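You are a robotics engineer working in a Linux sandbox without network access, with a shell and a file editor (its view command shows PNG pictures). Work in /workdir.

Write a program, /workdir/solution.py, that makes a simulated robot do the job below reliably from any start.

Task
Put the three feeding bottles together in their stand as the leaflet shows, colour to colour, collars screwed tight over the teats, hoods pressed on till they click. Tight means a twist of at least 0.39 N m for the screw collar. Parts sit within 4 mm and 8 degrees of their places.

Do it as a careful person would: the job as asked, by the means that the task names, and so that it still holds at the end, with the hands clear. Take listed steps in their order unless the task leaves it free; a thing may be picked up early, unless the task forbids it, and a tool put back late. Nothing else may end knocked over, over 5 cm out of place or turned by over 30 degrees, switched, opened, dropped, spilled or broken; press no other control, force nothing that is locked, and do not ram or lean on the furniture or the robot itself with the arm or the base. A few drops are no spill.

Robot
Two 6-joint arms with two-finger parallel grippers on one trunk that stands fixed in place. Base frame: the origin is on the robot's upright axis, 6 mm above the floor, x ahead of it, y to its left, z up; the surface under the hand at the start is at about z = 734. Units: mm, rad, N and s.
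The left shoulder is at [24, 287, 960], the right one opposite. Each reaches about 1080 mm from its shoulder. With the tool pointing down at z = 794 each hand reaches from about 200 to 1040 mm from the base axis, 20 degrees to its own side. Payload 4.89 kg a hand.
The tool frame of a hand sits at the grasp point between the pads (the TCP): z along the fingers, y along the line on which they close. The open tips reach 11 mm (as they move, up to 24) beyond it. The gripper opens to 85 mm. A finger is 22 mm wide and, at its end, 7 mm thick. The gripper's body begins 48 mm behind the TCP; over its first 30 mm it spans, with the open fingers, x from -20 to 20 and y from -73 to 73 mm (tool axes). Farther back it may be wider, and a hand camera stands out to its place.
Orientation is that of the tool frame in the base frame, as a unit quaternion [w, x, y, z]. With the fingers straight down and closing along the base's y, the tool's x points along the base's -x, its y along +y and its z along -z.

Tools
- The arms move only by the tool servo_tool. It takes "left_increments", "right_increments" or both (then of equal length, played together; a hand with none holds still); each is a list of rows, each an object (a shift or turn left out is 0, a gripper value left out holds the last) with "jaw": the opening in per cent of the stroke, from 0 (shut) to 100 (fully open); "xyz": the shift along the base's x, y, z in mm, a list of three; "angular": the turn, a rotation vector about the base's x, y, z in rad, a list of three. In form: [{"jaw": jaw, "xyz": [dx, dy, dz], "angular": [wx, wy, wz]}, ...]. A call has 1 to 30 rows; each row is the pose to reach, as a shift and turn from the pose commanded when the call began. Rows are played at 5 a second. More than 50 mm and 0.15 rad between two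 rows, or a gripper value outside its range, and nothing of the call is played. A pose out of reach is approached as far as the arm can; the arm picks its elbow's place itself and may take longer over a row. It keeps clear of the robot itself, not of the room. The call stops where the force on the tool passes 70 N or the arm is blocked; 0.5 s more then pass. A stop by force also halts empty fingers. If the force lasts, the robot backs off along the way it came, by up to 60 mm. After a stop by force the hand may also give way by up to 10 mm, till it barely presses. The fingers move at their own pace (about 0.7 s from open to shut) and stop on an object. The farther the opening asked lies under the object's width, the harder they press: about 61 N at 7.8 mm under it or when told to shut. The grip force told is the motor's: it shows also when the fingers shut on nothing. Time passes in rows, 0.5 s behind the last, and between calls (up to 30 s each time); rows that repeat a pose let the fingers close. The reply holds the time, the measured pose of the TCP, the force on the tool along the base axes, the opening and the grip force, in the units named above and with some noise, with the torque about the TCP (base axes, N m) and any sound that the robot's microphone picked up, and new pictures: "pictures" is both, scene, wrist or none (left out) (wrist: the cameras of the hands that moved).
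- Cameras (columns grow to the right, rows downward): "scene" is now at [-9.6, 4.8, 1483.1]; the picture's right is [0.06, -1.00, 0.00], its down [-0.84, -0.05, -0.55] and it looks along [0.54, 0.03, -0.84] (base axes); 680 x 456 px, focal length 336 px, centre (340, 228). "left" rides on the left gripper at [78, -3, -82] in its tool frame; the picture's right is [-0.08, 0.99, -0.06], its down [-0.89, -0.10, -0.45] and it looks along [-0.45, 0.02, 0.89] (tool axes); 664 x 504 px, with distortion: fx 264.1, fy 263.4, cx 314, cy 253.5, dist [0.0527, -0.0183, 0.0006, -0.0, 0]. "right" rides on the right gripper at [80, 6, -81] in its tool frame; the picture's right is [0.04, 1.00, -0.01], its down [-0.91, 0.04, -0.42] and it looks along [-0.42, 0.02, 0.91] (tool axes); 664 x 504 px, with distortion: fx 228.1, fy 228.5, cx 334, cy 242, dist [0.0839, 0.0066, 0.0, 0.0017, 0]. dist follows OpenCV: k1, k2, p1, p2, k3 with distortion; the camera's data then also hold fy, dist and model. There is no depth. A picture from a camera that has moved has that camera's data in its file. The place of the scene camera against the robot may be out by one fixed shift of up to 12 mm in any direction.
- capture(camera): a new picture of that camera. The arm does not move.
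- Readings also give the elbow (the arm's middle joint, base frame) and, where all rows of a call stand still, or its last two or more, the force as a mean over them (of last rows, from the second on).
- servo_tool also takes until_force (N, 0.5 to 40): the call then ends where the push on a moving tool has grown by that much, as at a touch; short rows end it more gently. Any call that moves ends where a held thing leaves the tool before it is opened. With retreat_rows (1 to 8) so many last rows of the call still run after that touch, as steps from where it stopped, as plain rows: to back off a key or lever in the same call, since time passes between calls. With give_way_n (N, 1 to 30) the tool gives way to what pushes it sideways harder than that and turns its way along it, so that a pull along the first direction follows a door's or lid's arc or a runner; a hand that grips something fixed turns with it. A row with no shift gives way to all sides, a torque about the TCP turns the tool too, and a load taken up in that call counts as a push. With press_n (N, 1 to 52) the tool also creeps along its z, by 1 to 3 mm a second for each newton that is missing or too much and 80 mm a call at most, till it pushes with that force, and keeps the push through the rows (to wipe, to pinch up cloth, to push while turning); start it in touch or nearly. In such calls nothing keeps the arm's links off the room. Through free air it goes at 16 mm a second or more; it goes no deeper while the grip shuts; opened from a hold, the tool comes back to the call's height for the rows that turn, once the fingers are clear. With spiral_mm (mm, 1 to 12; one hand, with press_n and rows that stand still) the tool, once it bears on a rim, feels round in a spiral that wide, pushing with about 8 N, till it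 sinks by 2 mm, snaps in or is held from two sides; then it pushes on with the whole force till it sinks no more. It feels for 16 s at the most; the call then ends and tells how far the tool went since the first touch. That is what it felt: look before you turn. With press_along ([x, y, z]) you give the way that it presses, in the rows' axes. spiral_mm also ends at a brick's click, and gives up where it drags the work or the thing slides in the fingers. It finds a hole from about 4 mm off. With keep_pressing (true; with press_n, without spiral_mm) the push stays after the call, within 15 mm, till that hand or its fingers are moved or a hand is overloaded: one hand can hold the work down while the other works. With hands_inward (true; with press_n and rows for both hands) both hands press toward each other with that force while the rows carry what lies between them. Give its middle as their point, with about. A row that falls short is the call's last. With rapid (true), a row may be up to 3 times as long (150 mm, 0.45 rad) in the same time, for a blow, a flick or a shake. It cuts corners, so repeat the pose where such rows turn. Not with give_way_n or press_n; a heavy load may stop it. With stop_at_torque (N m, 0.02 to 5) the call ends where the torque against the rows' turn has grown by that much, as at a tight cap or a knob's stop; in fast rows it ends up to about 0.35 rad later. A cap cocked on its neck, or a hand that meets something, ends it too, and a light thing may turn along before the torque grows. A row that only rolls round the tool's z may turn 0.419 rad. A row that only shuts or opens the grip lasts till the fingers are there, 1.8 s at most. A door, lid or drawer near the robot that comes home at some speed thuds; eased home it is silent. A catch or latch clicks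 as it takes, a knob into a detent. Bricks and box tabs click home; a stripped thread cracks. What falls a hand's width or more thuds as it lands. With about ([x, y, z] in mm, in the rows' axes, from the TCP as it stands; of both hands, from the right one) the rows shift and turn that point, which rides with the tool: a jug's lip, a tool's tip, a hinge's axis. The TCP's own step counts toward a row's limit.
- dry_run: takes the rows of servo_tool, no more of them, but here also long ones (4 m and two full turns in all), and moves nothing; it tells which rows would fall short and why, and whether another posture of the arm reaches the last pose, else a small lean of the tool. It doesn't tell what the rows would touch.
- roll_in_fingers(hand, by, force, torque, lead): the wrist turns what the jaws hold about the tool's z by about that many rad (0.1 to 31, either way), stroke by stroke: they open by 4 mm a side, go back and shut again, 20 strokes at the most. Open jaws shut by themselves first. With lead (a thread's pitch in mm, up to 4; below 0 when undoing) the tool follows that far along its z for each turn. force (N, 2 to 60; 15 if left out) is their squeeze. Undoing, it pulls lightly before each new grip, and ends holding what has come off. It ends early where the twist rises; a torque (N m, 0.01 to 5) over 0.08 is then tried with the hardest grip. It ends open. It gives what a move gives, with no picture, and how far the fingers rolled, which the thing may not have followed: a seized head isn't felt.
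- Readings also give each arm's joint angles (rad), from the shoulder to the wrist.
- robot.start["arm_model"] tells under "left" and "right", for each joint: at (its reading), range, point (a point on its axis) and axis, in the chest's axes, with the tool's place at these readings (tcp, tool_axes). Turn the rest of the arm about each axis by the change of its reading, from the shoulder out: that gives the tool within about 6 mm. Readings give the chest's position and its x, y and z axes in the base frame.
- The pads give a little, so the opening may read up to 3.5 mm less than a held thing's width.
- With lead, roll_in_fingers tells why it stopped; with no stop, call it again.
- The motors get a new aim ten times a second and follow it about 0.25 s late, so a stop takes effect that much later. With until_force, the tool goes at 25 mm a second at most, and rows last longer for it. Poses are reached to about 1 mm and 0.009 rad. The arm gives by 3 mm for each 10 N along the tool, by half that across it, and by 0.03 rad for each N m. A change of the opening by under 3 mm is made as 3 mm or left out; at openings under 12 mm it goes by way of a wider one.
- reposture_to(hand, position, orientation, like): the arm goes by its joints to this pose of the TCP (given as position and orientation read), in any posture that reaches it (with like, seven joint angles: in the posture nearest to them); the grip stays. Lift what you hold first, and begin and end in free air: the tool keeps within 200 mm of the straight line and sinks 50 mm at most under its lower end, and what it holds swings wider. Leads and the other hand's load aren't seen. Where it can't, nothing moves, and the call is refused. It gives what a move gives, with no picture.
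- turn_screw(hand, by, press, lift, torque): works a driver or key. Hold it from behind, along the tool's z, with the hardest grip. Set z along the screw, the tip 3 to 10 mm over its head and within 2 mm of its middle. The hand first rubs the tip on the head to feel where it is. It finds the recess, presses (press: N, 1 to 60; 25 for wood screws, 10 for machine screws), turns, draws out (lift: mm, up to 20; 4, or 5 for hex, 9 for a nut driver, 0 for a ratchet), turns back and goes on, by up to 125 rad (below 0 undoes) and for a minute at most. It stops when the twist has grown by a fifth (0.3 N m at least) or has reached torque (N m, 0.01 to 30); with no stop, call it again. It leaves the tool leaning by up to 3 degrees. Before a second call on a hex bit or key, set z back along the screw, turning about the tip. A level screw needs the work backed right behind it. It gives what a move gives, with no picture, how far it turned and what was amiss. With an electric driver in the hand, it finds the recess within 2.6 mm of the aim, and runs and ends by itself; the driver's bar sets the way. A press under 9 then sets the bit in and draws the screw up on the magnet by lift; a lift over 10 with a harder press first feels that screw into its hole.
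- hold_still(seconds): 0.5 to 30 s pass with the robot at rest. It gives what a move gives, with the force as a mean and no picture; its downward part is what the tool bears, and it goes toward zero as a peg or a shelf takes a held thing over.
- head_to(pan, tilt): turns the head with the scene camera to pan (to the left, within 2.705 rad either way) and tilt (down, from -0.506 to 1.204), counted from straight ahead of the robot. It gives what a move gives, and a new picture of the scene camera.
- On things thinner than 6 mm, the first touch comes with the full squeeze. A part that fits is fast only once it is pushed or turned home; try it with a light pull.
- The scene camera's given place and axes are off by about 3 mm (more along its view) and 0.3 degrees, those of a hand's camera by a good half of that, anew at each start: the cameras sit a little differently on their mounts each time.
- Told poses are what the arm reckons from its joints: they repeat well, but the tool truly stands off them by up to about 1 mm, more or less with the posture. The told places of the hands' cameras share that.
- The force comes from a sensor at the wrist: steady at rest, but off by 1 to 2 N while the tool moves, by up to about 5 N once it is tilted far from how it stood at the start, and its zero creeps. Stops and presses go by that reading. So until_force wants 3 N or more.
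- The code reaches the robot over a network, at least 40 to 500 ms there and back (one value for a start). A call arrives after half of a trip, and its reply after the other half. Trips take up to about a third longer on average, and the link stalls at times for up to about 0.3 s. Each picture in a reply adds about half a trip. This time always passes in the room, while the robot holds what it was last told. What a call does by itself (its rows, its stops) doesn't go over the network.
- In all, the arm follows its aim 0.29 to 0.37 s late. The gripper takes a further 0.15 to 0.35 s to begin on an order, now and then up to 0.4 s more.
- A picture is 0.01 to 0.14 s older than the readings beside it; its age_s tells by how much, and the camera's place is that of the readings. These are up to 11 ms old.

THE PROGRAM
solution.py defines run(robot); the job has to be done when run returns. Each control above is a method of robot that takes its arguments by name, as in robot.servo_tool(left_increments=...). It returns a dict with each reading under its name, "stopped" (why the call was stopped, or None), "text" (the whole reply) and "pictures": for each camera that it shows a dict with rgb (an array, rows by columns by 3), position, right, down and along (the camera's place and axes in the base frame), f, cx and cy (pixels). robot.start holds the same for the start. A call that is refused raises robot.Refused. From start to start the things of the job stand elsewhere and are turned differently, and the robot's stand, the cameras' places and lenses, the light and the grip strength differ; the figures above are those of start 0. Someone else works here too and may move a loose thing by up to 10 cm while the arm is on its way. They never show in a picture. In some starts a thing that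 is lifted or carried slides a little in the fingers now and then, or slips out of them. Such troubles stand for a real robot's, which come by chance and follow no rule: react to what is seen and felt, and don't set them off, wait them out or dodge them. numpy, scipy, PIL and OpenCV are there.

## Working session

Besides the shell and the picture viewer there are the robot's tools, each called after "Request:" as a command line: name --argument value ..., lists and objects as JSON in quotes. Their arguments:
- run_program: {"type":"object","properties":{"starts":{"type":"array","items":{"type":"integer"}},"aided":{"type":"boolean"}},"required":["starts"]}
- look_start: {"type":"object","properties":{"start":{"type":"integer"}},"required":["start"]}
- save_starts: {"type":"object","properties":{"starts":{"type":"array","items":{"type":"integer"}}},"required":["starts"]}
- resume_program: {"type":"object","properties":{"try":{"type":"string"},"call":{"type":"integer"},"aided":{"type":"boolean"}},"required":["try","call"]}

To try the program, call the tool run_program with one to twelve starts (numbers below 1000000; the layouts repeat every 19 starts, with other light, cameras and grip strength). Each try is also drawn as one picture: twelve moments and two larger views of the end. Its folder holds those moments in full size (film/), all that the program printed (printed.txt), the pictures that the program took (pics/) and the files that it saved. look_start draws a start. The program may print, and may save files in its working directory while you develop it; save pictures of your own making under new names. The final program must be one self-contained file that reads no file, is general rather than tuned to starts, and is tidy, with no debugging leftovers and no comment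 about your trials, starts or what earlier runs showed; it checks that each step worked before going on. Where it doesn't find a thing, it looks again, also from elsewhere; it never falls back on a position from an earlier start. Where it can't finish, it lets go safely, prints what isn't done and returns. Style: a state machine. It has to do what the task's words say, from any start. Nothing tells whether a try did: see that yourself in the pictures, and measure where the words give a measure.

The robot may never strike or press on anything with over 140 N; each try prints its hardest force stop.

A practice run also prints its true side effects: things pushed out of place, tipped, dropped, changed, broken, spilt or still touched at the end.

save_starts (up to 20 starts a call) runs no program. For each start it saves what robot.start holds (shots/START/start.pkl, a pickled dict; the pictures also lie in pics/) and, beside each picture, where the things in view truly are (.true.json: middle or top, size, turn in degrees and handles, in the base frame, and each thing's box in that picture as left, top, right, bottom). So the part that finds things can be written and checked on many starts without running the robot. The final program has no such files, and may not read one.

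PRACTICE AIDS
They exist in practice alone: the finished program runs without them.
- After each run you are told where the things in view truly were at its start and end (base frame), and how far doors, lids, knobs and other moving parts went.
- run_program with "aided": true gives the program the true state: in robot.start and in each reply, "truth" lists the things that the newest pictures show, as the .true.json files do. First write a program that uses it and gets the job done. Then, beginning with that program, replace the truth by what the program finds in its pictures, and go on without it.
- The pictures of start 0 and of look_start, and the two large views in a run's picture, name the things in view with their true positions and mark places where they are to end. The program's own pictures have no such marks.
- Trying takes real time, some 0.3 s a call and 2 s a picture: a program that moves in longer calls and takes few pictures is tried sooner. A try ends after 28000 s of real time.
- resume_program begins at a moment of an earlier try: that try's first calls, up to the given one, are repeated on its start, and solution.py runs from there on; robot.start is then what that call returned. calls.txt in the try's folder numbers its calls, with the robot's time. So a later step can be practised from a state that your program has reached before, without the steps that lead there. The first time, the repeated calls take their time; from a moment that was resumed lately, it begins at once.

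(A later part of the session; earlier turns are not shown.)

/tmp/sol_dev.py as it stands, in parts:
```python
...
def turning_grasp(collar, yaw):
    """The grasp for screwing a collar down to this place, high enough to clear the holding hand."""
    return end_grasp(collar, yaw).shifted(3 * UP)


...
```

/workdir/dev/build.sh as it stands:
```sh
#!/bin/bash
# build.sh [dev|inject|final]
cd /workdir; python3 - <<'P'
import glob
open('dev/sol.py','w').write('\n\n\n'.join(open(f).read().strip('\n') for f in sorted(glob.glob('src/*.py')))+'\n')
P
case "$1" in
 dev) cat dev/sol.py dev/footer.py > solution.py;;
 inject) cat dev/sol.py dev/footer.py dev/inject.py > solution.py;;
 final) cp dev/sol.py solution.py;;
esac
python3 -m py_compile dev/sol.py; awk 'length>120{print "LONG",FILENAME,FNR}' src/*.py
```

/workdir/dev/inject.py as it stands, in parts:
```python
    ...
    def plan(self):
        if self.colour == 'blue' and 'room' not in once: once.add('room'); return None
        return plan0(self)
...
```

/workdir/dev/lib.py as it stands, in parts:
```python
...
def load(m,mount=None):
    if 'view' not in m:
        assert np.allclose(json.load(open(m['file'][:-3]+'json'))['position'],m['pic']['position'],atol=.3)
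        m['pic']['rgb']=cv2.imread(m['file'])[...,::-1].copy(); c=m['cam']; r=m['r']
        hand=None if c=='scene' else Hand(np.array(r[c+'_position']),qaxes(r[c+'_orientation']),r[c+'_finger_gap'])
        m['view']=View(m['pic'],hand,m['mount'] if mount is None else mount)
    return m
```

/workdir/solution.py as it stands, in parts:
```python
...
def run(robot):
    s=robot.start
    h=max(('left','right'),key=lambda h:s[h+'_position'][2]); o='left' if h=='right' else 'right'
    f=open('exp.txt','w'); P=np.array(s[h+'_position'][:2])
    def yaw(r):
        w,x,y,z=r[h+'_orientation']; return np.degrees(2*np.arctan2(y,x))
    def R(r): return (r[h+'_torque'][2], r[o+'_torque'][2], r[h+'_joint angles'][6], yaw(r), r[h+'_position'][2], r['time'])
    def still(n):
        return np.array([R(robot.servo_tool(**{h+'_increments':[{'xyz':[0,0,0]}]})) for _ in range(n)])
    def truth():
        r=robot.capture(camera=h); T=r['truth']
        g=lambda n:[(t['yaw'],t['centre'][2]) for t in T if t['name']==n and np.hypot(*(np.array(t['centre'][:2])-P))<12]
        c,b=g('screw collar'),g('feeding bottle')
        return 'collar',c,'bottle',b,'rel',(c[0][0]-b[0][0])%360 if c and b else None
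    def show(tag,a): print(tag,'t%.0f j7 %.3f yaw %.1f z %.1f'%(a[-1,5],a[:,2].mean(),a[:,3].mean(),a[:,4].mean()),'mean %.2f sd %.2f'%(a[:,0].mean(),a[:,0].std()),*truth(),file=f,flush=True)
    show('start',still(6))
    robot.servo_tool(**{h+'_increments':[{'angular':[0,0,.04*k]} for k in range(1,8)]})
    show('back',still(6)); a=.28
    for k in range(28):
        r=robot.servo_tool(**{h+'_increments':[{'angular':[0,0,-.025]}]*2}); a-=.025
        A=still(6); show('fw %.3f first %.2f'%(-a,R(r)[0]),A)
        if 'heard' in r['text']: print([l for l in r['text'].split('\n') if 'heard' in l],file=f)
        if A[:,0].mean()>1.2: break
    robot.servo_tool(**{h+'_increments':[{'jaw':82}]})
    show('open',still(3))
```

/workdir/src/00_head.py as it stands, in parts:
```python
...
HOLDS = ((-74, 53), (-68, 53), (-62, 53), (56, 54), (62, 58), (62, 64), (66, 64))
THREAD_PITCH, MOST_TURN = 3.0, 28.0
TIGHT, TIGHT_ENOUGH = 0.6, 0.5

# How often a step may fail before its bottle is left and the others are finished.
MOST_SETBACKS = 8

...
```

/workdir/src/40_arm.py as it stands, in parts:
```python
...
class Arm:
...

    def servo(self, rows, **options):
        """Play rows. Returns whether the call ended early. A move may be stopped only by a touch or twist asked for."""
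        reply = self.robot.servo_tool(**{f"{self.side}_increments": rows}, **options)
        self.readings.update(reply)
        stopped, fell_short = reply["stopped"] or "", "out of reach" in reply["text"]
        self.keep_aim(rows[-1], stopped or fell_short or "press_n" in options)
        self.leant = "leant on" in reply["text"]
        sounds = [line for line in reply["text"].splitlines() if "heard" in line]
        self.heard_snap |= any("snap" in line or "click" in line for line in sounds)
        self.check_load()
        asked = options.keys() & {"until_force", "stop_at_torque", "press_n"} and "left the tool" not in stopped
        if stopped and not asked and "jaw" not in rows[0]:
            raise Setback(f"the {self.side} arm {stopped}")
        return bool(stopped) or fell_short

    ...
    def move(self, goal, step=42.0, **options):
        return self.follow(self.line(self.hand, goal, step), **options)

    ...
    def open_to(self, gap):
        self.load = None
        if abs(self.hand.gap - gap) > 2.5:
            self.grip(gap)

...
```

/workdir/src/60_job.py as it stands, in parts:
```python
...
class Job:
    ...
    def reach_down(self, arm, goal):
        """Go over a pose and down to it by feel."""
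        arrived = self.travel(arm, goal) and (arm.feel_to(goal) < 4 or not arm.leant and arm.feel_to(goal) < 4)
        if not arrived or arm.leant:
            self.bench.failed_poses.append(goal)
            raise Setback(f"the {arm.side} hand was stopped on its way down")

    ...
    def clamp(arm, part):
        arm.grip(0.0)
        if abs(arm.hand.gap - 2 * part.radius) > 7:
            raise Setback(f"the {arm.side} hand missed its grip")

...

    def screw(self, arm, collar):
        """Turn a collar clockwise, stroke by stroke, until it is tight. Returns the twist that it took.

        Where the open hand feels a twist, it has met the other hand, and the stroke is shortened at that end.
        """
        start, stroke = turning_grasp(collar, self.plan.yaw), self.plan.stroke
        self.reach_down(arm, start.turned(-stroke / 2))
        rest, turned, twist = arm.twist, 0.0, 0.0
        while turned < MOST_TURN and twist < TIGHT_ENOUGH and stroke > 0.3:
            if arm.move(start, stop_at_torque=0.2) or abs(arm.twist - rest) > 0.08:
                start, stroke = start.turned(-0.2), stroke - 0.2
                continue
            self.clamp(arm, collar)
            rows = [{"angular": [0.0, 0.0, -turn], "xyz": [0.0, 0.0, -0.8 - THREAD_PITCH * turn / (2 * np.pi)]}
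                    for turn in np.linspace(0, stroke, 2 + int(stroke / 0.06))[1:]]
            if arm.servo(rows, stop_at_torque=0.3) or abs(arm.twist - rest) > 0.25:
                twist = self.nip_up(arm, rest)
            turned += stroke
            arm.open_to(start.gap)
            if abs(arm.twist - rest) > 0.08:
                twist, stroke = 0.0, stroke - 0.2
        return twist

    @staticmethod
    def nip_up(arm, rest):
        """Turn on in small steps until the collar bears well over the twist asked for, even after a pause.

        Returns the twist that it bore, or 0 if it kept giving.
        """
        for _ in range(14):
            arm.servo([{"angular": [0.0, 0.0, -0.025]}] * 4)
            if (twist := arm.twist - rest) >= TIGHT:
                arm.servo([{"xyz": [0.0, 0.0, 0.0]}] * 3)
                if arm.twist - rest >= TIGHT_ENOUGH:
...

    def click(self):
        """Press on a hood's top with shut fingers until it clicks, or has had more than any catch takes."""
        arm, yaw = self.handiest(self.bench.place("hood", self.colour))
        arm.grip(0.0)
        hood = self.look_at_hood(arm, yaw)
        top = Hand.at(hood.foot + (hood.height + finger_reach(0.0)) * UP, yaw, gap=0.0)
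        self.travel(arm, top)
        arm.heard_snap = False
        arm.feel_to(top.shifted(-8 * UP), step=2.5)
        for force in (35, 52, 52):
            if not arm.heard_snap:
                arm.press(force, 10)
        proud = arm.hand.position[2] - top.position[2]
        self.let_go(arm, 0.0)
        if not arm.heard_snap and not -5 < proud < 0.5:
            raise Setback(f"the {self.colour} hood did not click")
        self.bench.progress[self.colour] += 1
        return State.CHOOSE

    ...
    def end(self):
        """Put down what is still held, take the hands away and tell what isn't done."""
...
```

```bash
cd /workdir && python3 - <<'P'
s=open('solution.py').read()
i=s.index("    show('start'")
s=s[:i]+'''    show('start',still(5)); a=0
    for lap in range(2):
        for k in range(18):
            r=robot.servo_tool(**{h+'_increments':[{'angular':[0,0,-.03]}]}); a+=.03
            A=still(4); show('fw %.3f first %.2f Txy %s F %s'%(a,R(r)[0],r[h+'_torque'][:2],r[h+'_contact_force']),A)
            if 'heard' in r['text']: print([l for l in r['text'].split('\\n') if 'heard' in l],file=f)
            if A[:,0].mean()>1.25: break
        if lap==0:
            robot.servo_tool(**{h+'_increments':[{'angular':[0,0,.04*k]} for k in range(1,11)]}); a-=.4
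            show('back',still(5))
    robot.servo_tool(**{h+'_increments':[{'jaw':82}]})
    show('open',still(3))
'''
open('solution.py','w').write(s)
P
cp solution.py dev/exp_torque.py; for r in 511 505 506; do grep -h -B3 " nip " runs/025_start$r/log.txt | cut -c1-130; done
```

```text
284 t647    . r 3   [494.6 -85.5 861.5] F [-0.7  1.6  1.9] Tz 0.46 g 56.3 48.4 j7 -0.311
285 t649    . r 4   [494.4 -85.4 861.5] F [-0.9  0.3 -0.3] Tz 0.99 g 56.3 48.5 j7 -0.295
286 t650    . r 3   [494.4 -85.4 861.5] F [ 0.7  1.5 -0.4] Tz 1.12 g 56.3 48.7 j7 -0.295
286 t650 nip 0.99 []
--
353 t845    . l 27  {'stop_at_torque': 0.3} [ 477.  -177.7  862.5] F [-1.  -0.2 -0.5] Tz 0.23 g 56.1 48.1 j7 1.393 stopped in row 
354 t846    . l 4   [ 477.1 -177.8  862.5] F [ 0.3 -2.6  0.7] Tz 0.67 g 56.1 48.7 j7 1.379
355 t848    . l 3   [ 477.  -177.8  862.4] F [-0.9 -1.9  2.6] Tz 0.55 g 56.1 48.5 j7 1.377
355 t848 nip 0.56 []
--
422 t1040    . l 3   [ 461.4 -268.7  861.6] F [1.  0.9 1.8] Tz 0.29 g 55.2 47.7 j7 -0.49
423 t1041    . l 4   [ 461.5 -268.6  861.8] F [-0.3  1.   3. ] Tz 0.91 g 55.2 48.3 j7 -0.506
424 t1043    . l 3   [ 461.5 -268.6  861.8] F [ 0.2 -1.3  0. ] Tz 0.69 g 55.2 48.2 j7 -0.506
424 t1043 nip 0.70 []
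286 t637    . r 4   [425.9   0.5 852.1] F [-0.8 -0.4  0.2] Tz 0.29 g 49.6 50.0 j7 0.414
287 t638    . r 4   [425.8   0.4 852.2] F [-0.9 -1.8  0. ] Tz 0.99 g 49.6 50.3 j7 0.429
288 t640    . r 3   [425.8   0.4 852.2] F [-1.  -1.3  0.7] Tz 0.52 g 49.6 49.6 j7 0.431
288 t640 nip 0.50 []
--
343 t790    . l 4   [510.7   2.1 852.3] F [ 0.3 -2.2  0.5] Tz 0.13 g 49.6 49.6 j7 -0.815
344 t791    . l 4   [510.8   2.  852.3] F [-0.2 -1.9  0.6] Tz 0.61 g 49.6 49.9 j7 -0.827
345 t793    . l 3   [510.8   2.1 852.2] F [ 0.1 -0.8  1.2] Tz 0.57 g 49.6 50.2 j7 -0.829
345 t793 nip 0.56 []
--
414 t972    . r 4   [593.8   4.2 851.2] F [-1.4 -1.3  1.8] Tz 0.57 g 49.1 49.7 j7 -0.518
415 t973    . r 4   [594.1   4.4 851.3] F [-3.7 -0.8  1.6] Tz 0.78 g 49.1 50.0 j7 -0.503
416 t974    . r 3   [594.2   4.4 851.3] F [-3.3 -1.1  1.3] Tz 0.86 g 49.1 49.4 j7 -0.503
416 t974 nip 0.76 []
264 t602    . l 4   [ 469.9 -121.   851.3] F [ 1.2 -1.1 -0.4] Tz 0.57 g 53.3 34.4 j7 -1.597
265 t603    . l 4   [ 470.  -121.1  851.7] F [ 0.3 -2.   0.7] Tz 1.22 g 53.3 34.6 j7 -1.614
266 t605    . l 3   [ 470.  -121.1  851.6] F [ 0.1 -2.3  0.6] Tz 1.28 g 53.3 34.9 j7 -1.62
266 t605 nip 1.21 []
--
325 t774    . l 4   [489.9 -34.7 851.4] F [ 0.  -0.5 -0.1] Tz 0.32 g 52.9 34.5 j7 -0.609
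326 t776    . l 4   [490.  -34.6 851.5] F [ 1.7 -0.8 -0.1] Tz 0.95 g 52.9 34.5 j7 -0.627
327 t777    . l 3   [490.  -34.7 851.5] F [ 1.8 -1.  -0.3] Tz 0.87 g 52.9 35.0 j7 -0.63
327 t777 nip 0.86 []
--
390 t956    . r 4   [508.   51.4 851.8] F [ 0.1 -0.2 -0.5] Tz 0.31 g 52.9 34.3 j7 -1.367
391 t958    . r 4   [507.8  51.5 851.8] F [-0.5 -1.9 -0.3] Tz 0.68 g 52.9 34.7 j7 -1.347
392 t959    . r 3   [507.9  51.5 851.8] F [ 0.3 -2.  -0.2] Tz 0.55 g 52.9 34.3 j7 -1.344
392 t959 nip 0.54 []
```

Request:
resume_program --try "025_start506" --call 266 --aided true

```text
start 506: the program ran to its end; ended at 754 s after 174 calls; force stops 0; side effects: wr bottle pink is still touched; picture: runs/028_start506/film.png
truly, at the start (base frame, mm): bottle stand middle [493.0, -36.0, 752.0], turned 77.0 degrees; feeding bottle middle [642.0, 218.0, 785.0], turned 37.0 degrees; latex teat middle [416.0, -299.0, 761.0], turned 72.0 degrees; feeding bottle middle [483.0, 288.0, 785.0], turned -147.0 degrees; latex teat middle [435.0, 372.0, 761.0], turned 154.0 degrees; feeding bottle middle [666.0, 26.0, 785.0], turned 108.0 degrees; latex teat middle [433.0, 184.0, 761.0], turned -30.0 degrees; screw collar middle [606.0, -52.0, 750.0], turned 135.0 degrees; teat hood middle [582.0, -393.0, 761.0], turned 1.0 degrees; screw collar middle [499.0, -268.0, 750.0], turned 34.0 degrees; teat hood middle [352.0, -248.0, 761.0], turned 136.0 degrees; screw collar middle [641.0, -287.0, 750.0], turned -3.0 degrees; teat hood middle [691.0, 101.0, 761.0], turned -88.0 degrees; bottle leaflet middle [853.0, -54.0, 864.0], turned -97.0 degrees
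truly, at the end (base frame, mm): bottle stand middle [493.0, -36.0, 752.0], turned 77.0 degrees; feeding bottle middle [470.0, -123.0, 792.0], turned -50.0 degrees; latex teat middle [510.0, 52.0, 855.0], turned 96.0 degrees; feeding bottle middle [489.0, -33.0, 791.0], turned -177.0 degrees; latex teat middle [470.0, -122.0, 855.0], turned 53.0 degrees; feeding bottle middle [509.0, 52.0, 791.0], turned 68.0 degrees; latex teat middle [489.0, -32.0, 855.0], turned -41.0 degrees; screw collar middle [470.0, -123.0, 839.0], turned 1.0 degrees; teat hood middle [582.0, -393.0, 761.0], turned 1.0 degrees; screw collar middle [489.0, -33.0, 845.0], turned 20.0 degrees; teat hood middle [352.0, -248.0, 761.0], turned 136.0 degrees; screw collar middle [509.0, 52.0, 845.0], turned 31.0 degrees; teat hood middle [691.0, 101.0, 761.0], turned -88.0 degrees; bottle leaflet middle [853.0, -54.0, 864.0], turned -97.0 degrees
```

Request:
resume_program --try "025_start511" --call 355 --aided true

```text
start 511: the program ran to its end; ended at 966 s after 132 calls; force stops 0; side effects: wr bottle blue is still touched; picture: runs/029_start511/film.png
truly, at the start (base frame, mm): bottle stand middle [472.0, -175.0, 757.0], turned -101.0 degrees; feeding bottle middle [550.0, 344.0, 792.0], turned 159.0 degrees; latex teat middle [628.0, 39.0, 766.0], turned -121.0 degrees; feeding bottle middle [578.0, 191.0, 792.0], turned 21.0 degrees; latex teat middle [507.0, 168.0, 766.0], turned -13.0 degrees; feeding bottle middle [696.0, 173.0, 792.0], turned 176.0 degrees; latex teat middle [680.0, -40.0, 766.0], turned 134.0 degrees; screw collar middle [563.0, -518.0, 754.0], turned 157.0 degrees; teat hood middle [554.0, 51.0, 766.0], turned 132.0 degrees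; screw collar middle [421.0, 63.0, 754.0], turned -112.0 degrees; teat hood middle [636.0, -205.0, 766.0], turned 114.0 degrees; screw collar middle [462.0, -447.0, 754.0], turned -100.0 degrees; teat hood middle [625.0, -448.0, 766.0], turned -9.0 degrees; bottle leaflet middle [889.0, -4.0, 876.0], turned -84.0 degrees
truly, at the end (base frame, mm): bottle stand middle [472.0, -176.0, 757.0], turned -101.0 degrees; feeding bottle middle [495.0, -85.0, 798.0], turned 130.0 degrees; latex teat middle [477.0, -176.0, 866.0], turned -130.0 degrees; feeding bottle middle [477.0, -177.0, 798.0], turned -23.0 degrees; latex teat middle [495.0, -86.0, 866.0], turned -31.0 degrees; feeding bottle middle [459.0, -268.0, 798.0], turned 135.0 degrees; latex teat middle [458.0, -268.0, 866.0], turned 111.0 degrees; screw collar middle [495.0, -85.0, 848.0], turned -21.0 degrees; teat hood middle [554.0, 51.0, 766.0], turned 132.0 degrees; screw collar middle [478.0, -177.0, 848.0], turned 24.0 degrees; teat hood middle [636.0, -205.0, 766.0], turned 114.0 degrees; screw collar middle [459.0, -268.0, 856.0], turned -35.0 degrees; teat hood middle [625.0, -448.0, 766.0], turned -9.0 degrees; bottle leaflet middle [889.0, -4.0, 876.0], turned -84.0 degrees
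```

```bash
cd /workdir && cat runs/028_*/exp.txt runs/029_*/exp.txt
```

```text
start t610 j7 -1.625 yaw 45.5 z 851.2 mean 0.95 sd 0.26 collar [(31.0, 838.0)] bottle [(-30.0, 791.0)] rel 61.0
fw 0.030 first 1.05 Txy [0.04, -0.05] F [2.0, -1.7, -0.9] t615 j7 -1.648 yaw 44.1 z 851.3 mean 0.94 sd 0.22 collar [(30.0, 839.0)] bottle [(-30.0, 791.0)] rel 60.0
fw 0.060 first 1.28 Txy [0.16, 0.07] F [1.9, -1.3, 0.0] t620 j7 -1.673 yaw 42.6 z 851.3 mean 1.11 sd 0.08 collar [(29.0, 839.0)] bottle [(-31.0, 792.0)] rel 60.0
fw 0.090 first 1.42 Txy [0.02, -0.04] F [1.7, -1.1, 0.7] t625 j7 -1.702 yaw 40.9 z 851.1 mean 1.15 sd 0.25 collar [(28.0, 838.0)] bottle [(-31.0, 791.0)] rel 59.0
fw 0.120 first 1.44 Txy [0.16, 0.04] F [0.3, -1.3, 1.4] t630 j7 -1.729 yaw 39.4 z 851.3 mean 1.09 sd 0.13 collar [(26.0, 839.0)] bottle [(-32.0, 792.0)] rel 58.0
fw 0.150 first 1.29 Txy [-0.23, -0.04] F [2.3, -0.7, -0.3] t635 j7 -1.760 yaw 37.7 z 851.2 mean 1.21 sd 0.17 collar [(25.0, 838.0)] bottle [(-32.0, 791.0)] rel 57.0
fw 0.180 first 1.45 Txy [0.19, 0.11] F [1.3, -1.7, 1.3] t640 j7 -1.789 yaw 36.0 z 851.3 mean 1.07 sd 0.11 collar [(23.0, 839.0)] bottle [(-32.0, 792.0)] rel 55.0
fw 0.210 first 1.36 Txy [-0.01, 0.0] F [0.7, -1.5, 0.7] t645 j7 -1.819 yaw 34.3 z 851.4 mean 1.24 sd 0.17 collar [(22.0, 839.0)] bottle [(-33.0, 792.0)] rel 55.0
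fw 0.240 first 1.42 Txy [0.14, 0.08] F [0.8, -2.0, 0.4] t650 j7 -1.849 yaw 32.5 z 851.3 mean 1.03 sd 0.18 collar [(20.0, 839.0)] bottle [(-34.0, 792.0)] rel 54.0
fw 0.270 first 1.17 Txy [-0.13, -0.01] F [2.8, -1.5, -0.3] t655 j7 -1.881 yaw 30.7 z 851.3 mean 1.01 sd 0.18 collar [(19.0, 839.0)] bottle [(-35.0, 791.0)] rel 54.0
fw 0.300 first 1.20 Txy [-0.04, -0.1] F [2.5, -2.3, -0.1] t660 j7 -1.914 yaw 28.9 z 851.5 mean 1.04 sd 0.12 collar [(17.0, 839.0)] bottle [(-37.0, 792.0)] rel 54.0
fw 0.330 first 1.18 Txy [-0.23, -0.15] F [1.6, -3.4, 1.4] t665 j7 -1.946 yaw 27.1 z 851.3 mean 1.12 sd 0.13 collar [(15.0, 838.0)] bottle [(-38.0, 791.0)] rel 53.0
fw 0.360 first 1.29 Txy [-0.13, 0.01] F [3.1, -5.2, -0.5] t670 j7 -1.970 yaw 25.6 z 851.5 mean 1.15 sd 0.12 collar [(14.0, 839.0)] bottle [(-39.0, 791.0)] rel 53.0
fw 0.390 first 1.10 Txy [-0.2, -0.14] F [2.4, -4.0, -0.1] t675 j7 -2.005 yaw 23.6 z 851.4 mean 1.13 sd 0.15 collar [(12.0, 839.0)] bottle [(-41.0, 791.0)] rel 53.0
fw 0.420 first 1.06 Txy [-0.26, -0.14] F [1.8, -5.3, -0.3] t680 j7 -2.038 yaw 21.7 z 851.5 mean 1.13 sd 0.08 collar [(10.0, 839.0)] bottle [(-42.0, 791.0)] rel 52.0
fw 0.450 first 1.04 Txy [-0.35, -0.14] F [3.3, -5.4, 0.3] t685 j7 -2.062 yaw 20.3 z 851.4 mean 1.00 sd 0.09 collar [(9.0, 839.0)] bottle [(-44.0, 791.0)] rel 53.0
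fw 0.480 first 1.23 Txy [-0.42, -0.15] F [2.4, -6.1, 0.1] t690 j7 -2.093 yaw 18.7 z 851.6 mean 1.15 sd 0.09 collar [(7.0, 839.0)] bottle [(-45.0, 791.0)] rel 52.0
fw 0.510 first 1.16 Txy [-0.36, -0.12] F [2.8, -4.5, 1.2] t696 j7 -2.130 yaw 16.6 z 851.3 mean 0.98 sd 0.19 collar [(5.0, 839.0)] bottle [(-47.0, 792.0)] rel 52.0
fw 0.540 first 1.23 Txy [-0.31, -0.16] F [1.8, -4.4, -0.1] t701 j7 -2.156 yaw 15.1 z 851.3 mean 0.93 sd 0.20 collar [(4.0, 839.0)] bottle [(-48.0, 792.0)] rel 52.0
back t709 j7 -1.819 yaw 34.2 z 851.7 mean -1.06 sd 0.26 collar [(10.0, 838.0)] bottle [(-45.0, 792.0)] rel 55.0
fw 0.170 first -0.41 Txy [-0.64, 0.02] F [-2.3, -5.8, 2.0] t714 j7 -1.820 yaw 34.1 z 851.7 mean -0.30 sd 0.25 collar [(9.0, 838.0)] bottle [(-46.0, 792.0)] rel 55.0
fw 0.200 first 0.33 Txy [-0.19, -0.02] F [-3.1, -7.3, 2.4] t719 j7 -1.838 yaw 33.2 z 851.7 mean 0.19 sd 0.20 collar [(8.0, 839.0)] bottle [(-47.0, 792.0)] rel 55.0
fw 0.230 first 0.69 Txy [0.08, -0.1] F [-4.3, -5.9, 1.6] t724 j7 -1.857 yaw 32.1 z 851.7 mean 0.44 sd 0.20 collar [(7.0, 839.0)] bottle [(-48.0, 792.0)] rel 55.0
fw 0.260 first 0.85 Txy [-0.15, 0.05] F [-3.2, -6.4, 2.2] t729 j7 -1.881 yaw 30.7 z 851.8 mean 0.75 sd 0.13 collar [(6.0, 839.0)] bottle [(-49.0, 792.0)] rel 55.0
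fw 0.290 first 0.88 Txy [-0.43, -0.13] F [-1.7, -7.0, 1.4] t734 j7 -1.909 yaw 29.2 z 851.8 mean 0.95 sd 0.25 collar [(4.0, 839.0)] bottle [(-49.0, 792.0)] rel 53.0
fw 0.320 first 0.95 Txy [-0.65, 0.21] F [-2.9, -3.5, 3.5] t739 j7 -1.938 yaw 27.6 z 851.8 mean 0.96 sd 0.19 collar [(3.0, 839.0)] bottle [(-50.0, 792.0)] rel 53.0
fw 0.350 first 0.90 Txy [-0.71, -0.04] F [-0.4, -4.5, -0.1] t744 j7 -1.962 yaw 26.0 z 851.7 mean 0.99 sd 0.18 collar [(1.0, 839.0)] bottle [(-51.0, 792.0)] rel 52.0
fw 0.380 first 1.08 Txy [-0.32, 0.0] F [-2.3, -5.0, 0.8] t749 j7 -1.992 yaw 24.4 z 851.6 mean 1.28 sd 0.13 collar [(-1.0, 839.0)] bottle [(-51.0, 792.0)] rel 50.0
open t754 j7 -2.000 yaw 24.0 z 850.2 mean -0.04 sd 0.00 collar [(1.0, 839.0)] bottle [(-50.0, 792.0)] rel 51.0
start t853 j7 1.376 yaw 214.5 z 862.3 mean 0.27 sd 0.08 collar [(25.0, 848.0)] bottle [(-21.0, 798.0)] rel 46.0
fw 0.030 first 0.60 Txy [-1.02, -0.83] F [-1.0, 1.0, -0.2] t858 j7 1.357 yaw 213.4 z 862.4 mean 0.73 sd 0.06 collar [(24.0, 848.0)] bottle [(-22.0, 798.0)] rel 46.0
fw 0.060 first 0.97 Txy [0.51, 0.26] F [0.2, -3.0, 0.4] t863 j7 1.333 yaw 212.0 z 862.4 mean 0.83 sd 0.03 collar [(23.0, 848.0)] bottle [(-22.0, 798.0)] rel 45.0
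fw 0.090 first 0.34 Txy [-0.31, 0.12] F [0.8, -0.5, -0.3] t868 j7 1.296 yaw 209.8 z 862.4 mean 0.64 sd 0.16 collar [(21.0, 848.0)] bottle [(-23.0, 798.0)] rel 44.0
fw 0.120 first 1.11 Txy [0.63, 0.51] F [0.4, -2.9, 1.3] t874 j7 1.272 yaw 208.5 z 862.4 mean 0.70 sd 0.06 collar [(20.0, 848.0)] bottle [(-23.0, 798.0)] rel 43.0
fw 0.150 first 1.05 Txy [-0.17, -0.23] F [-0.6, -3.4, 0.7] t879 j7 1.248 yaw 207.1 z 862.6 mean 0.94 sd 0.05 collar [(19.0, 848.0)] bottle [(-24.0, 798.0)] rel 43.0
fw 0.180 first 1.32 Txy [0.28, 0.22] F [-0.3, -4.1, 0.8] t884 j7 1.226 yaw 205.8 z 862.7 mean 1.08 sd 0.05 collar [(18.0, 848.0)] bottle [(-24.0, 798.0)] rel 42.0
fw 0.210 first 1.39 Txy [-0.45, -0.22] F [-0.9, -1.7, 0.0] t890 j7 1.204 yaw 204.4 z 862.8 mean 1.29 sd 0.11 collar [(17.0, 848.0)] bottle [(-24.0, 798.0)] rel 41.0
back t898 j7 1.555 yaw 224.8 z 862.6 mean -0.02 sd 0.05 collar [(37.0, 848.0)] bottle [(-22.0, 798.0)] rel 59.0
fw -0.160 first -0.01 Txy [0.28, 0.32] F [0.2, -1.5, 0.5] t903 j7 1.529 yaw 223.3 z 862.6 mean 0.01 sd 0.01 collar [(36.0, 848.0)] bottle [(-22.0, 798.0)] rel 58.0
fw -0.130 first 0.02 Txy [-0.2, -0.55] F [-0.8, 0.3, 1.7] t908 j7 1.494 yaw 221.3 z 862.6 mean -0.02 sd 0.05 collar [(34.0, 848.0)] bottle [(-22.0, 799.0)] rel 56.0
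fw -0.100 first -0.05 Txy [0.15, -0.19] F [-1.4, -0.1, 0.1] t913 j7 1.468 yaw 219.9 z 862.6 mean -0.01 sd 0.03 collar [(33.0, 848.0)] bottle [(-22.0, 798.0)] rel 55.0
fw -0.070 first -0.01 Txy [-0.2, -0.74] F [-1.3, 0.6, 1.9] t918 j7 1.440 yaw 218.2 z 862.5 mean -0.03 sd 0.04 collar [(32.0, 848.0)] bottle [(-22.0, 798.0)] rel 54.0
fw -0.040 first -0.05 Txy [0.48, 0.01] F [-0.9, -0.8, 0.2] t924 j7 1.410 yaw 216.4 z 862.5 mean -0.02 sd 0.03 collar [(30.0, 848.0)] bottle [(-22.0, 798.0)] rel 52.0
fw -0.010 first 0.06 Txy [-0.14, 0.2] F [0.8, 0.2, 1.4] t929 j7 1.379 yaw 214.7 z 862.6 mean -0.01 sd 0.03 collar [(28.0, 848.0)] bottle [(-22.0, 798.0)] rel 50.0
fw 0.020 first 0.00 Txy [0.38, 0.68] F [1.1, -1.1, -0.2] t934 j7 1.349 yaw 212.9 z 862.6 mean -0.07 sd 0.05 collar [(27.0, 848.0)] bottle [(-22.0, 798.0)] rel 49.0
fw 0.050 first 0.03 Txy [0.26, 0.38] F [0.0, -0.7, 0.5] t939 j7 1.318 yaw 211.1 z 862.6 mean -0.02 sd 0.05 collar [(25.0, 848.0)] bottle [(-22.0, 798.0)] rel 47.0
fw 0.080 first 0.53 Txy [0.12, -0.3] F [-1.2, -0.5, -0.1] t945 j7 1.303 yaw 210.2 z 862.7 mean 0.36 sd 0.09 collar [(24.0, 848.0)] bottle [(-23.0, 798.0)] rel 47.0
fw 0.110 first 0.90 Txy [-0.22, -0.41] F [-1.2, -0.6, 0.0] t950 j7 1.280 yaw 208.9 z 862.7 mean 0.75 sd 0.05 collar [(23.0, 848.0)] bottle [(-24.0, 798.0)] rel 47.0
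fw 0.140 first 1.16 Txy [0.52, 0.4] F [-0.4, -2.7, 0.5] t955 j7 1.261 yaw 207.8 z 862.8 mean 0.98 sd 0.05 collar [(22.0, 848.0)] bottle [(-24.0, 798.0)] rel 46.0
fw 0.170 first 1.56 Txy [0.32, 0.39] F [0.2, -3.9, 0.5] t960 j7 1.236 yaw 206.3 z 862.9 mean 1.27 sd 0.05 collar [(22.0, 849.0)] bottle [(-25.0, 798.0)] rel 47.0
open t966 j7 1.234 yaw 206.1 z 862.8 mean -0.01 sd 0.00 collar [(24.0, 848.0)] bottle [(-23.0, 798.0)] rel 47.0
```

```bash
cd /workdir && cat dev/ed.py && python3 - <<'P'
import re
def sub(f,a,b):
    s=open(f).read(); assert s.count(a)==1,(f,a,s.count(a)); open(f,'w').write(s.replace(a,b))
sub('src/00_head.py','''THREAD_PITCH, MOST_TURN = 3.0, 28.0
TIGHT, TIGHT_ENOUGH = 0.6, 0.5
''','''THREAD_PITCH, MOST_TURN = 3.0, 28.0

# The twist that a collar is given, and the least that will do where the pads slip. Both lie over the 0.39 asked for.
TIGHT, TIGHT_ENOUGH = 0.85, 0.5
''')
sub('src/40_arm.py','''    def servo(self, rows, **options):
''','''    def mean_twist(self):
        """The twist over some seconds at rest, as single readings waver under load."""
        twists = []
        for _ in range(5):
            self.servo([{"xyz": [0.0, 0.0, 0.0]}])
            twists.append(self.twist)
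        return float(np.mean(twists))

    def servo(self, rows, **options):
''')
s=open('src/60_job.py').read()
i=s.index('    def screw(self'); j=s.index('    def click(self')
s=s[:i]+'''    def screw(self, arm, collar):
        """Turn a collar clockwise, stroke by stroke, until it is tight. Returns the twist that it took.

        Where the pads slip first, a lesser twist has to be borne in two grips in a row.
        Where the open hand feels a twist, it has met the other hand, and the stroke is shortened at that end.
        """
        start, stroke = turning_grasp(collar, self.plan.yaw), self.plan.stroke
        self.reach_down(arm, start.turned(-stroke / 2))
        rest, turned, twist, before = arm.twist, 0.0, 0.0, 0.0
        while turned < MOST_TURN and stroke > 0.3 and twist < TIGHT and min(twist, before) < TIGHT_ENOUGH:
            if arm.move(start, stop_at_torque=0.2) or abs(arm.twist - rest) > 0.08:
                start, stroke = start.turned(-0.2), stroke - 0.2
                continue
            self.clamp(arm, collar)
            rows = [{"angular": [0.0, 0.0, -turn], "xyz": [0.0, 0.0, -0.8 - THREAD_PITCH * turn / (2 * np.pi)]}
                    for turn in np.linspace(0, stroke, 2 + int(stroke / 0.06))[1:]]
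            bears = arm.servo(rows, stop_at_torque=0.3) or abs(arm.twist - rest) > 0.25
            turned, before, twist = turned + stroke, twist, self.nip_up(arm, rest) if bears else 0.0
            arm.open_to(start.gap)
            if abs(arm.twist - rest) > 0.08:
                twist, stroke = 0.0, stroke - 0.2
        return twist

    @staticmethod
    def nip_up(arm, rest):
        """Turn on in small steps until the collar is tight, as far as there is room. Returns the twist that it bears."""
        for _ in range(12):
            arm.servo([{"angular": [0.0, 0.0, -0.03]}])
            if arm.twist - rest >= TIGHT_ENOUGH and (twist := arm.mean_twist() - rest) >= TIGHT:
                return twist
        return arm.mean_twist() - rest

'''+s[j:]
open('src/60_job.py','w').write(s)
P
bash dev/build.sh dev; cat src/50_bench.py
```

```text
def sub(f,a,b,cnt=1):
    f='/workdir/'+f; s=open(f).read(); assert s.count(a)>=1,(f,a); open(f,'w').write(s.replace(a,b,cnt))
def between(f,a,b,new):
    f='/workdir/'+f; s=open(f).read(); i=s.index(a); j=s.index(b,i) if b else len(s); open(f,'w').write(s[:i]+new+s[j:])
LONG src/60_job.py 434
# ---------------------------------------------------------------- what is known, and plans

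class Bench:
    """What is known of the things on the table, and which steps are done."""

    def __init__(self):
        self.stand = None
        self.leaflet = None
        self.loose = []
        self.area = None
        self.failed_poses = []
        self.progress = dict.fromkeys(COLOURS, 0)
        self.setbacks = Counter()

    @property
    def table(self):
        return TABLE_GUESS if self.stand is None else self.stand.foot[2]

    def place(self, step, colour):
        """The part of a step, where that step leaves it."""
        kind = PART_OF.get(step, step)
        return Part(kind, "amber" if kind == "teat" else colour, self.stand.scale,
                    self.stand.well(colour, FOOT_HEIGHT[step]))

    def fitted(self, colours=COLOURS):
        return [self.place(step, colour) for colour in colours for step in STEPS[:self.progress[colour]]]

    def filled(self):
        return [colour for colour in COLOURS if self.progress[colour]]

    def pending(self):
        return [(step, colour) for index, step in enumerate(STEPS) for colour in COLOURS
                if index >= self.progress[colour]]

    def workable(self):
        """The pending steps, but for those of a bottle at which one has failed time and again."""
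        stuck = {colour for step, colour in self.pending() if self.setbacks[step, colour] >= MOST_SETBACKS}
        return [(step, colour) for step, colour in self.pending() if colour not in stuck]

    def wanted(self):
        return [self.place(step, colour) for step, colour in self.pending() if step in SHAPES]

    def things(self, but=None):
        """All obstacles, but for a part and whatever shares its place."""
        parts = [part for part in self.loose + self.fitted()
                 if but is None or level_distance(part.middle, but.middle) > 20]
        return parts + [thing for thing in (self.stand, self.leaflet) if thing is not None]

    def clearance(self, spheres, things):
        """The least room between spheres and things. All but the fingers must clear the table, too."""
        centres, radii = spheres[:, :3], spheres[:, 3]
        over_table = np.where(radii > 15, centres[:, 2] - self.table, np.inf)
        return float((np.min([over_table] + [thing.distance(centres) for thing in things], axis=0) - radii).min())

    def failures(self, hand):
        """How often a hand has been stopped, or has shut on nothing, at about this pose."""
        return sum(np.linalg.norm(hand.position - pose.position) < 9 and abs(hand.axes[1] @ pose.axes[1]) > 0.9
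                   for pose in self.failed_poses)

    def merit(self, arm, hand, things):
        """How good a pose is for its room and its reach."""
        slack = min(arm.linkage.slack(hand), arm.linkage.slack(hand.shifted(45 * UP)))
        if slack < 0:
            return -np.inf
        room = self.clearance(arm.linkage.spheres(hand), things)
        twist = abs(wrap(hand.yaw - arm.linkage.azimuth(hand)))
        return min(room, 20.0) + 3 * min(room - 3, 0.0) + min(slack, 50.0) / 5 - 2 * twist - 60 * self.failures(hand)

    def route(self, arm, goal, other):
        """Poses from where the hand is to the goal, or to the nearest roomy place over it.

        The hand turns only while it is about upright, or its camera could meet the forearm.
        """
        things, others = self.things(), other.spheres(other.hand)
        floor = max([part.extent(1) for part in self.loose], default=self.table) + 15
        line, heights = [arm.hand], []
        tilted = [hand for hand in (arm.hand, goal) if abs(hand.pitch) > 0.6 and abs(arm.hand.yaw - goal.yaw) > 0.3]
        for hand in [Hand.at(hand.position, hand.yaw) for hand in tilted] + [goal]:
            line += arm.line(line[-1], replace(hand, gap=max(goal.gap, arm.hand.gap)))
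        for hand in line:
            while hand.position[2] < self.table + 430:
                spheres = arm.spheres(arm.within_reach(hand))
                if min(self.clearance(spheres, things), gap_between(spheres, others)) > 20 \
                        and (spheres[:, 2] - spheres[:, 3]).min() > floor:
                    break
                hand = hand.shifted(8 * UP)
            heights.append(hand.position[2])
        heights[1:-1] = np.max([heights[:-2], heights[1:-1], heights[2:]], axis=0)
        heights = np.minimum(np.maximum.accumulate(heights), np.maximum.accumulate(heights[::-1])[::-1])
        poses = [arm.hand]
        for hand, z in zip(line, heights):
            poses += arm.line(poses[-1], arm.within_reach(replace(hand, position=at_height(hand.position, z))), 48.0)
        return poses[1:]

    def best_delivery(self, arm, load, place):
        """The merit and the pose with which an arm best brings its load to a place."""
        things = self.things(but=place)
        poses = [delivering(load, place.foot, yaw) for yaw in self.stand.yaw + np.arange(0, 2 * np.pi, np.pi / 8)]
        return max(((self.merit(arm, pose, things), pose) for pose in poses), key=first)

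    def best_grasp(self, arm, part):
        """The merit and the pose with which an arm best takes a part, and not the bottle that it may lie on."""
        things, ways = self.things(but=part), []
        rims = [bottle.extent(1) for bottle in self.fitted() if bottle.kind == "bottle" and part in self.loose
                and level_distance(bottle.foot, part.middle) < bottle.radius]
        for hand, cost in grasps(part):
            lift = max([0.0] + [rim + 1.5 - hand.lowest_tip(part.radius) for rim in rims])
            ways.append((self.merit(arm, hand.shifted(lift * UP), things) - cost - 8 * lift, hand.shifted(lift * UP)))
        return max(ways, key=first)

    def carry_merit(self, arm, part, place):
        """How well an arm can take a part and bring it to its place; much less if it has to hand it on."""
        delivery, _ = self.best_delivery(arm, in_hand(place, end_grasp(place, 0.0)), place)
        return self.best_grasp(arm, part)[0] + max(delivery, -40.0) * (1.0 if part.tilt < 0.6 else 0.05)

    def free_spots(self, near, takers, off_stand):
        """Free spots within the parts' area with their worth, the best first.

        A good one is roomy, near a point, so far off the stand, and in a taker's reach.
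        """
        spots = level_grid(self.stand.foot, (400, 600), 25.0).reshape(-1, 3)
        inside = np.array([cv2.pointPolygonTest(self.area, (x, y), True) for x, y, _ in spots.tolist()])
        room = np.min([thing.distance(spots + 10 * UP) for thing in self.things()]
                      + [np.linalg.norm((spots - pose.position)[:, :2], axis=1) for pose in self.failed_poses], axis=0)
        worth = (np.minimum(room, 85) + np.minimum(inside, 60) / 2 + np.minimum(self.stand.distance(spots), off_stand)
                 - np.linalg.norm(spots - near, axis=1) / 15) / 3
        free = (inside > -10) & (room > 42)
        return sorted(((value + 100 * any(reaches(taker, spot) for taker in takers), spot)
                       for value, spot in zip(worth[free], spots[free])), key=first, reverse=True)

    def setting_down(self, arm, takers, off_stand):
        """The pose in which an arm best sets its load down. One that won't stand must be easy to right next."""
        things, pitch, ways = self.things(), setting_down_pitch(arm.load), []
        for worth, spot in self.free_spots(arm.hand.position, takers, off_stand):
            for yaw in np.arange(0, 2 * np.pi, np.pi / 6):
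                hand = delivering(arm.load, spot, yaw, pitch)
                part = carried(arm.load, hand)
                hand = hand.shifted(part.resting(spot, part.axis).foot - part.foot)
                if np.isfinite(merit := self.merit(arm, hand, things)):
                    ways.append((merit + worth, hand))
            if len(ways) > 300:
                break
        if not ways:
            raise Setback("there is no room to set a part down")
        if carried(arm.load, ways[0][1]).tilt > 0.6:
            ways = [(merit + self.best_grasp(arm, carried(arm.load, hand).settled(self.table))[0], hand)
                    for merit, hand in sorted(ways, key=first, reverse=True)[:200:2]]
        return max(ways, key=first)[1]

    def screwing_plans(self, arms, colour, things):
        """Ways for one hand to hold a bottle from the side while the other turns its collar, the best first."""
        collar, plans = self.place("tighten", colour), []
        for holder, turner in (arms, arms[::-1]):
            middle = turner.linkage.azimuth(turning_grasp(collar, 0.0))
            turns = [turning_grasp(collar, yaw) for yaw in middle + np.arange(-2.8, 2.81, 0.2)]
            if turner.linkage.slack(turns[len(turns) // 2].shifted(70 * UP)) < 0:
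                continue
            turning = [turner.linkage.spheres(hand) for hand in turns]
            free = np.array([self.clearance(spheres, things) for spheres in turning])
            for yaw, (pitch, height) in product(self.stand.yaw + np.arange(0, 2 * np.pi, np.pi / 18), HOLDS):
                hold = Hand.at(self.stand.well(colour, height), yaw, np.radians(pitch), open_gap(collar))
                hold = hold.shifted(-10 * hold.axes[2])
                slack = min(holder.linkage.slack(hold), holder.linkage.slack(hold.shifted(140 * UP)))
                if slack < 0:
                    continue
                holding = holder.linkage.spheres(hold)
                room = self.clearance(holding[holding[:, 3] > 9], things)
                if room < 3:
                    continue
                between = np.minimum([gap_between(holding, spheres) for spheres in turning], free)
                strokes = [(2 * min(least.max(), 12.0) + 2 * steps, turns[least.argmax() + steps].yaw, 0.2 * steps)
                           for steps in (8, 6, 4) for least in [sliding_window_view(between, steps + 1).min(axis=1)]
                           if least.max() > 3]
                if strokes:
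                    merit, *stroke = max(strokes, key=first)
                    merit += min(room, 20.0) + min(slack, 60.0) / 6 - 30 * self.failures(hold)
                    plans.append((merit, ScrewingPlan(holder, hold, turner, *stroke)))
        return [plan for _, plan in sorted(plans, key=first, reverse=True)]


@dataclass
class ScrewingPlan:
    """Who holds the bottle and how, who turns, and from which yaw and how far each stroke goes."""
    holder: Arm
    hold: Hand
    turner: Arm
    yaw: float
    stroke: float


def reaches(arm, spot):
    """Whether an arm can work from above at a spot with some ease."""
    low = Hand.at(spot + 20 * UP, 0.0)
    low = low.turned(arm.linkage.azimuth(low))
    return min(arm.linkage.slack(low), arm.linkage.slack(low.shifted(190 * UP))) > 30
```

```bash
cd /workdir/dev && python3 - <<'P'
from ed import *
sub('src/60_job.py','"""Turn on in small steps until the collar is tight, as far as there is room. Returns the twist that it bears."""','"""Turn on by a few small steps, or until the collar is tight. Returns the twist that it bears."""')
P
bash build.sh dev
```

```text
(no output)
```

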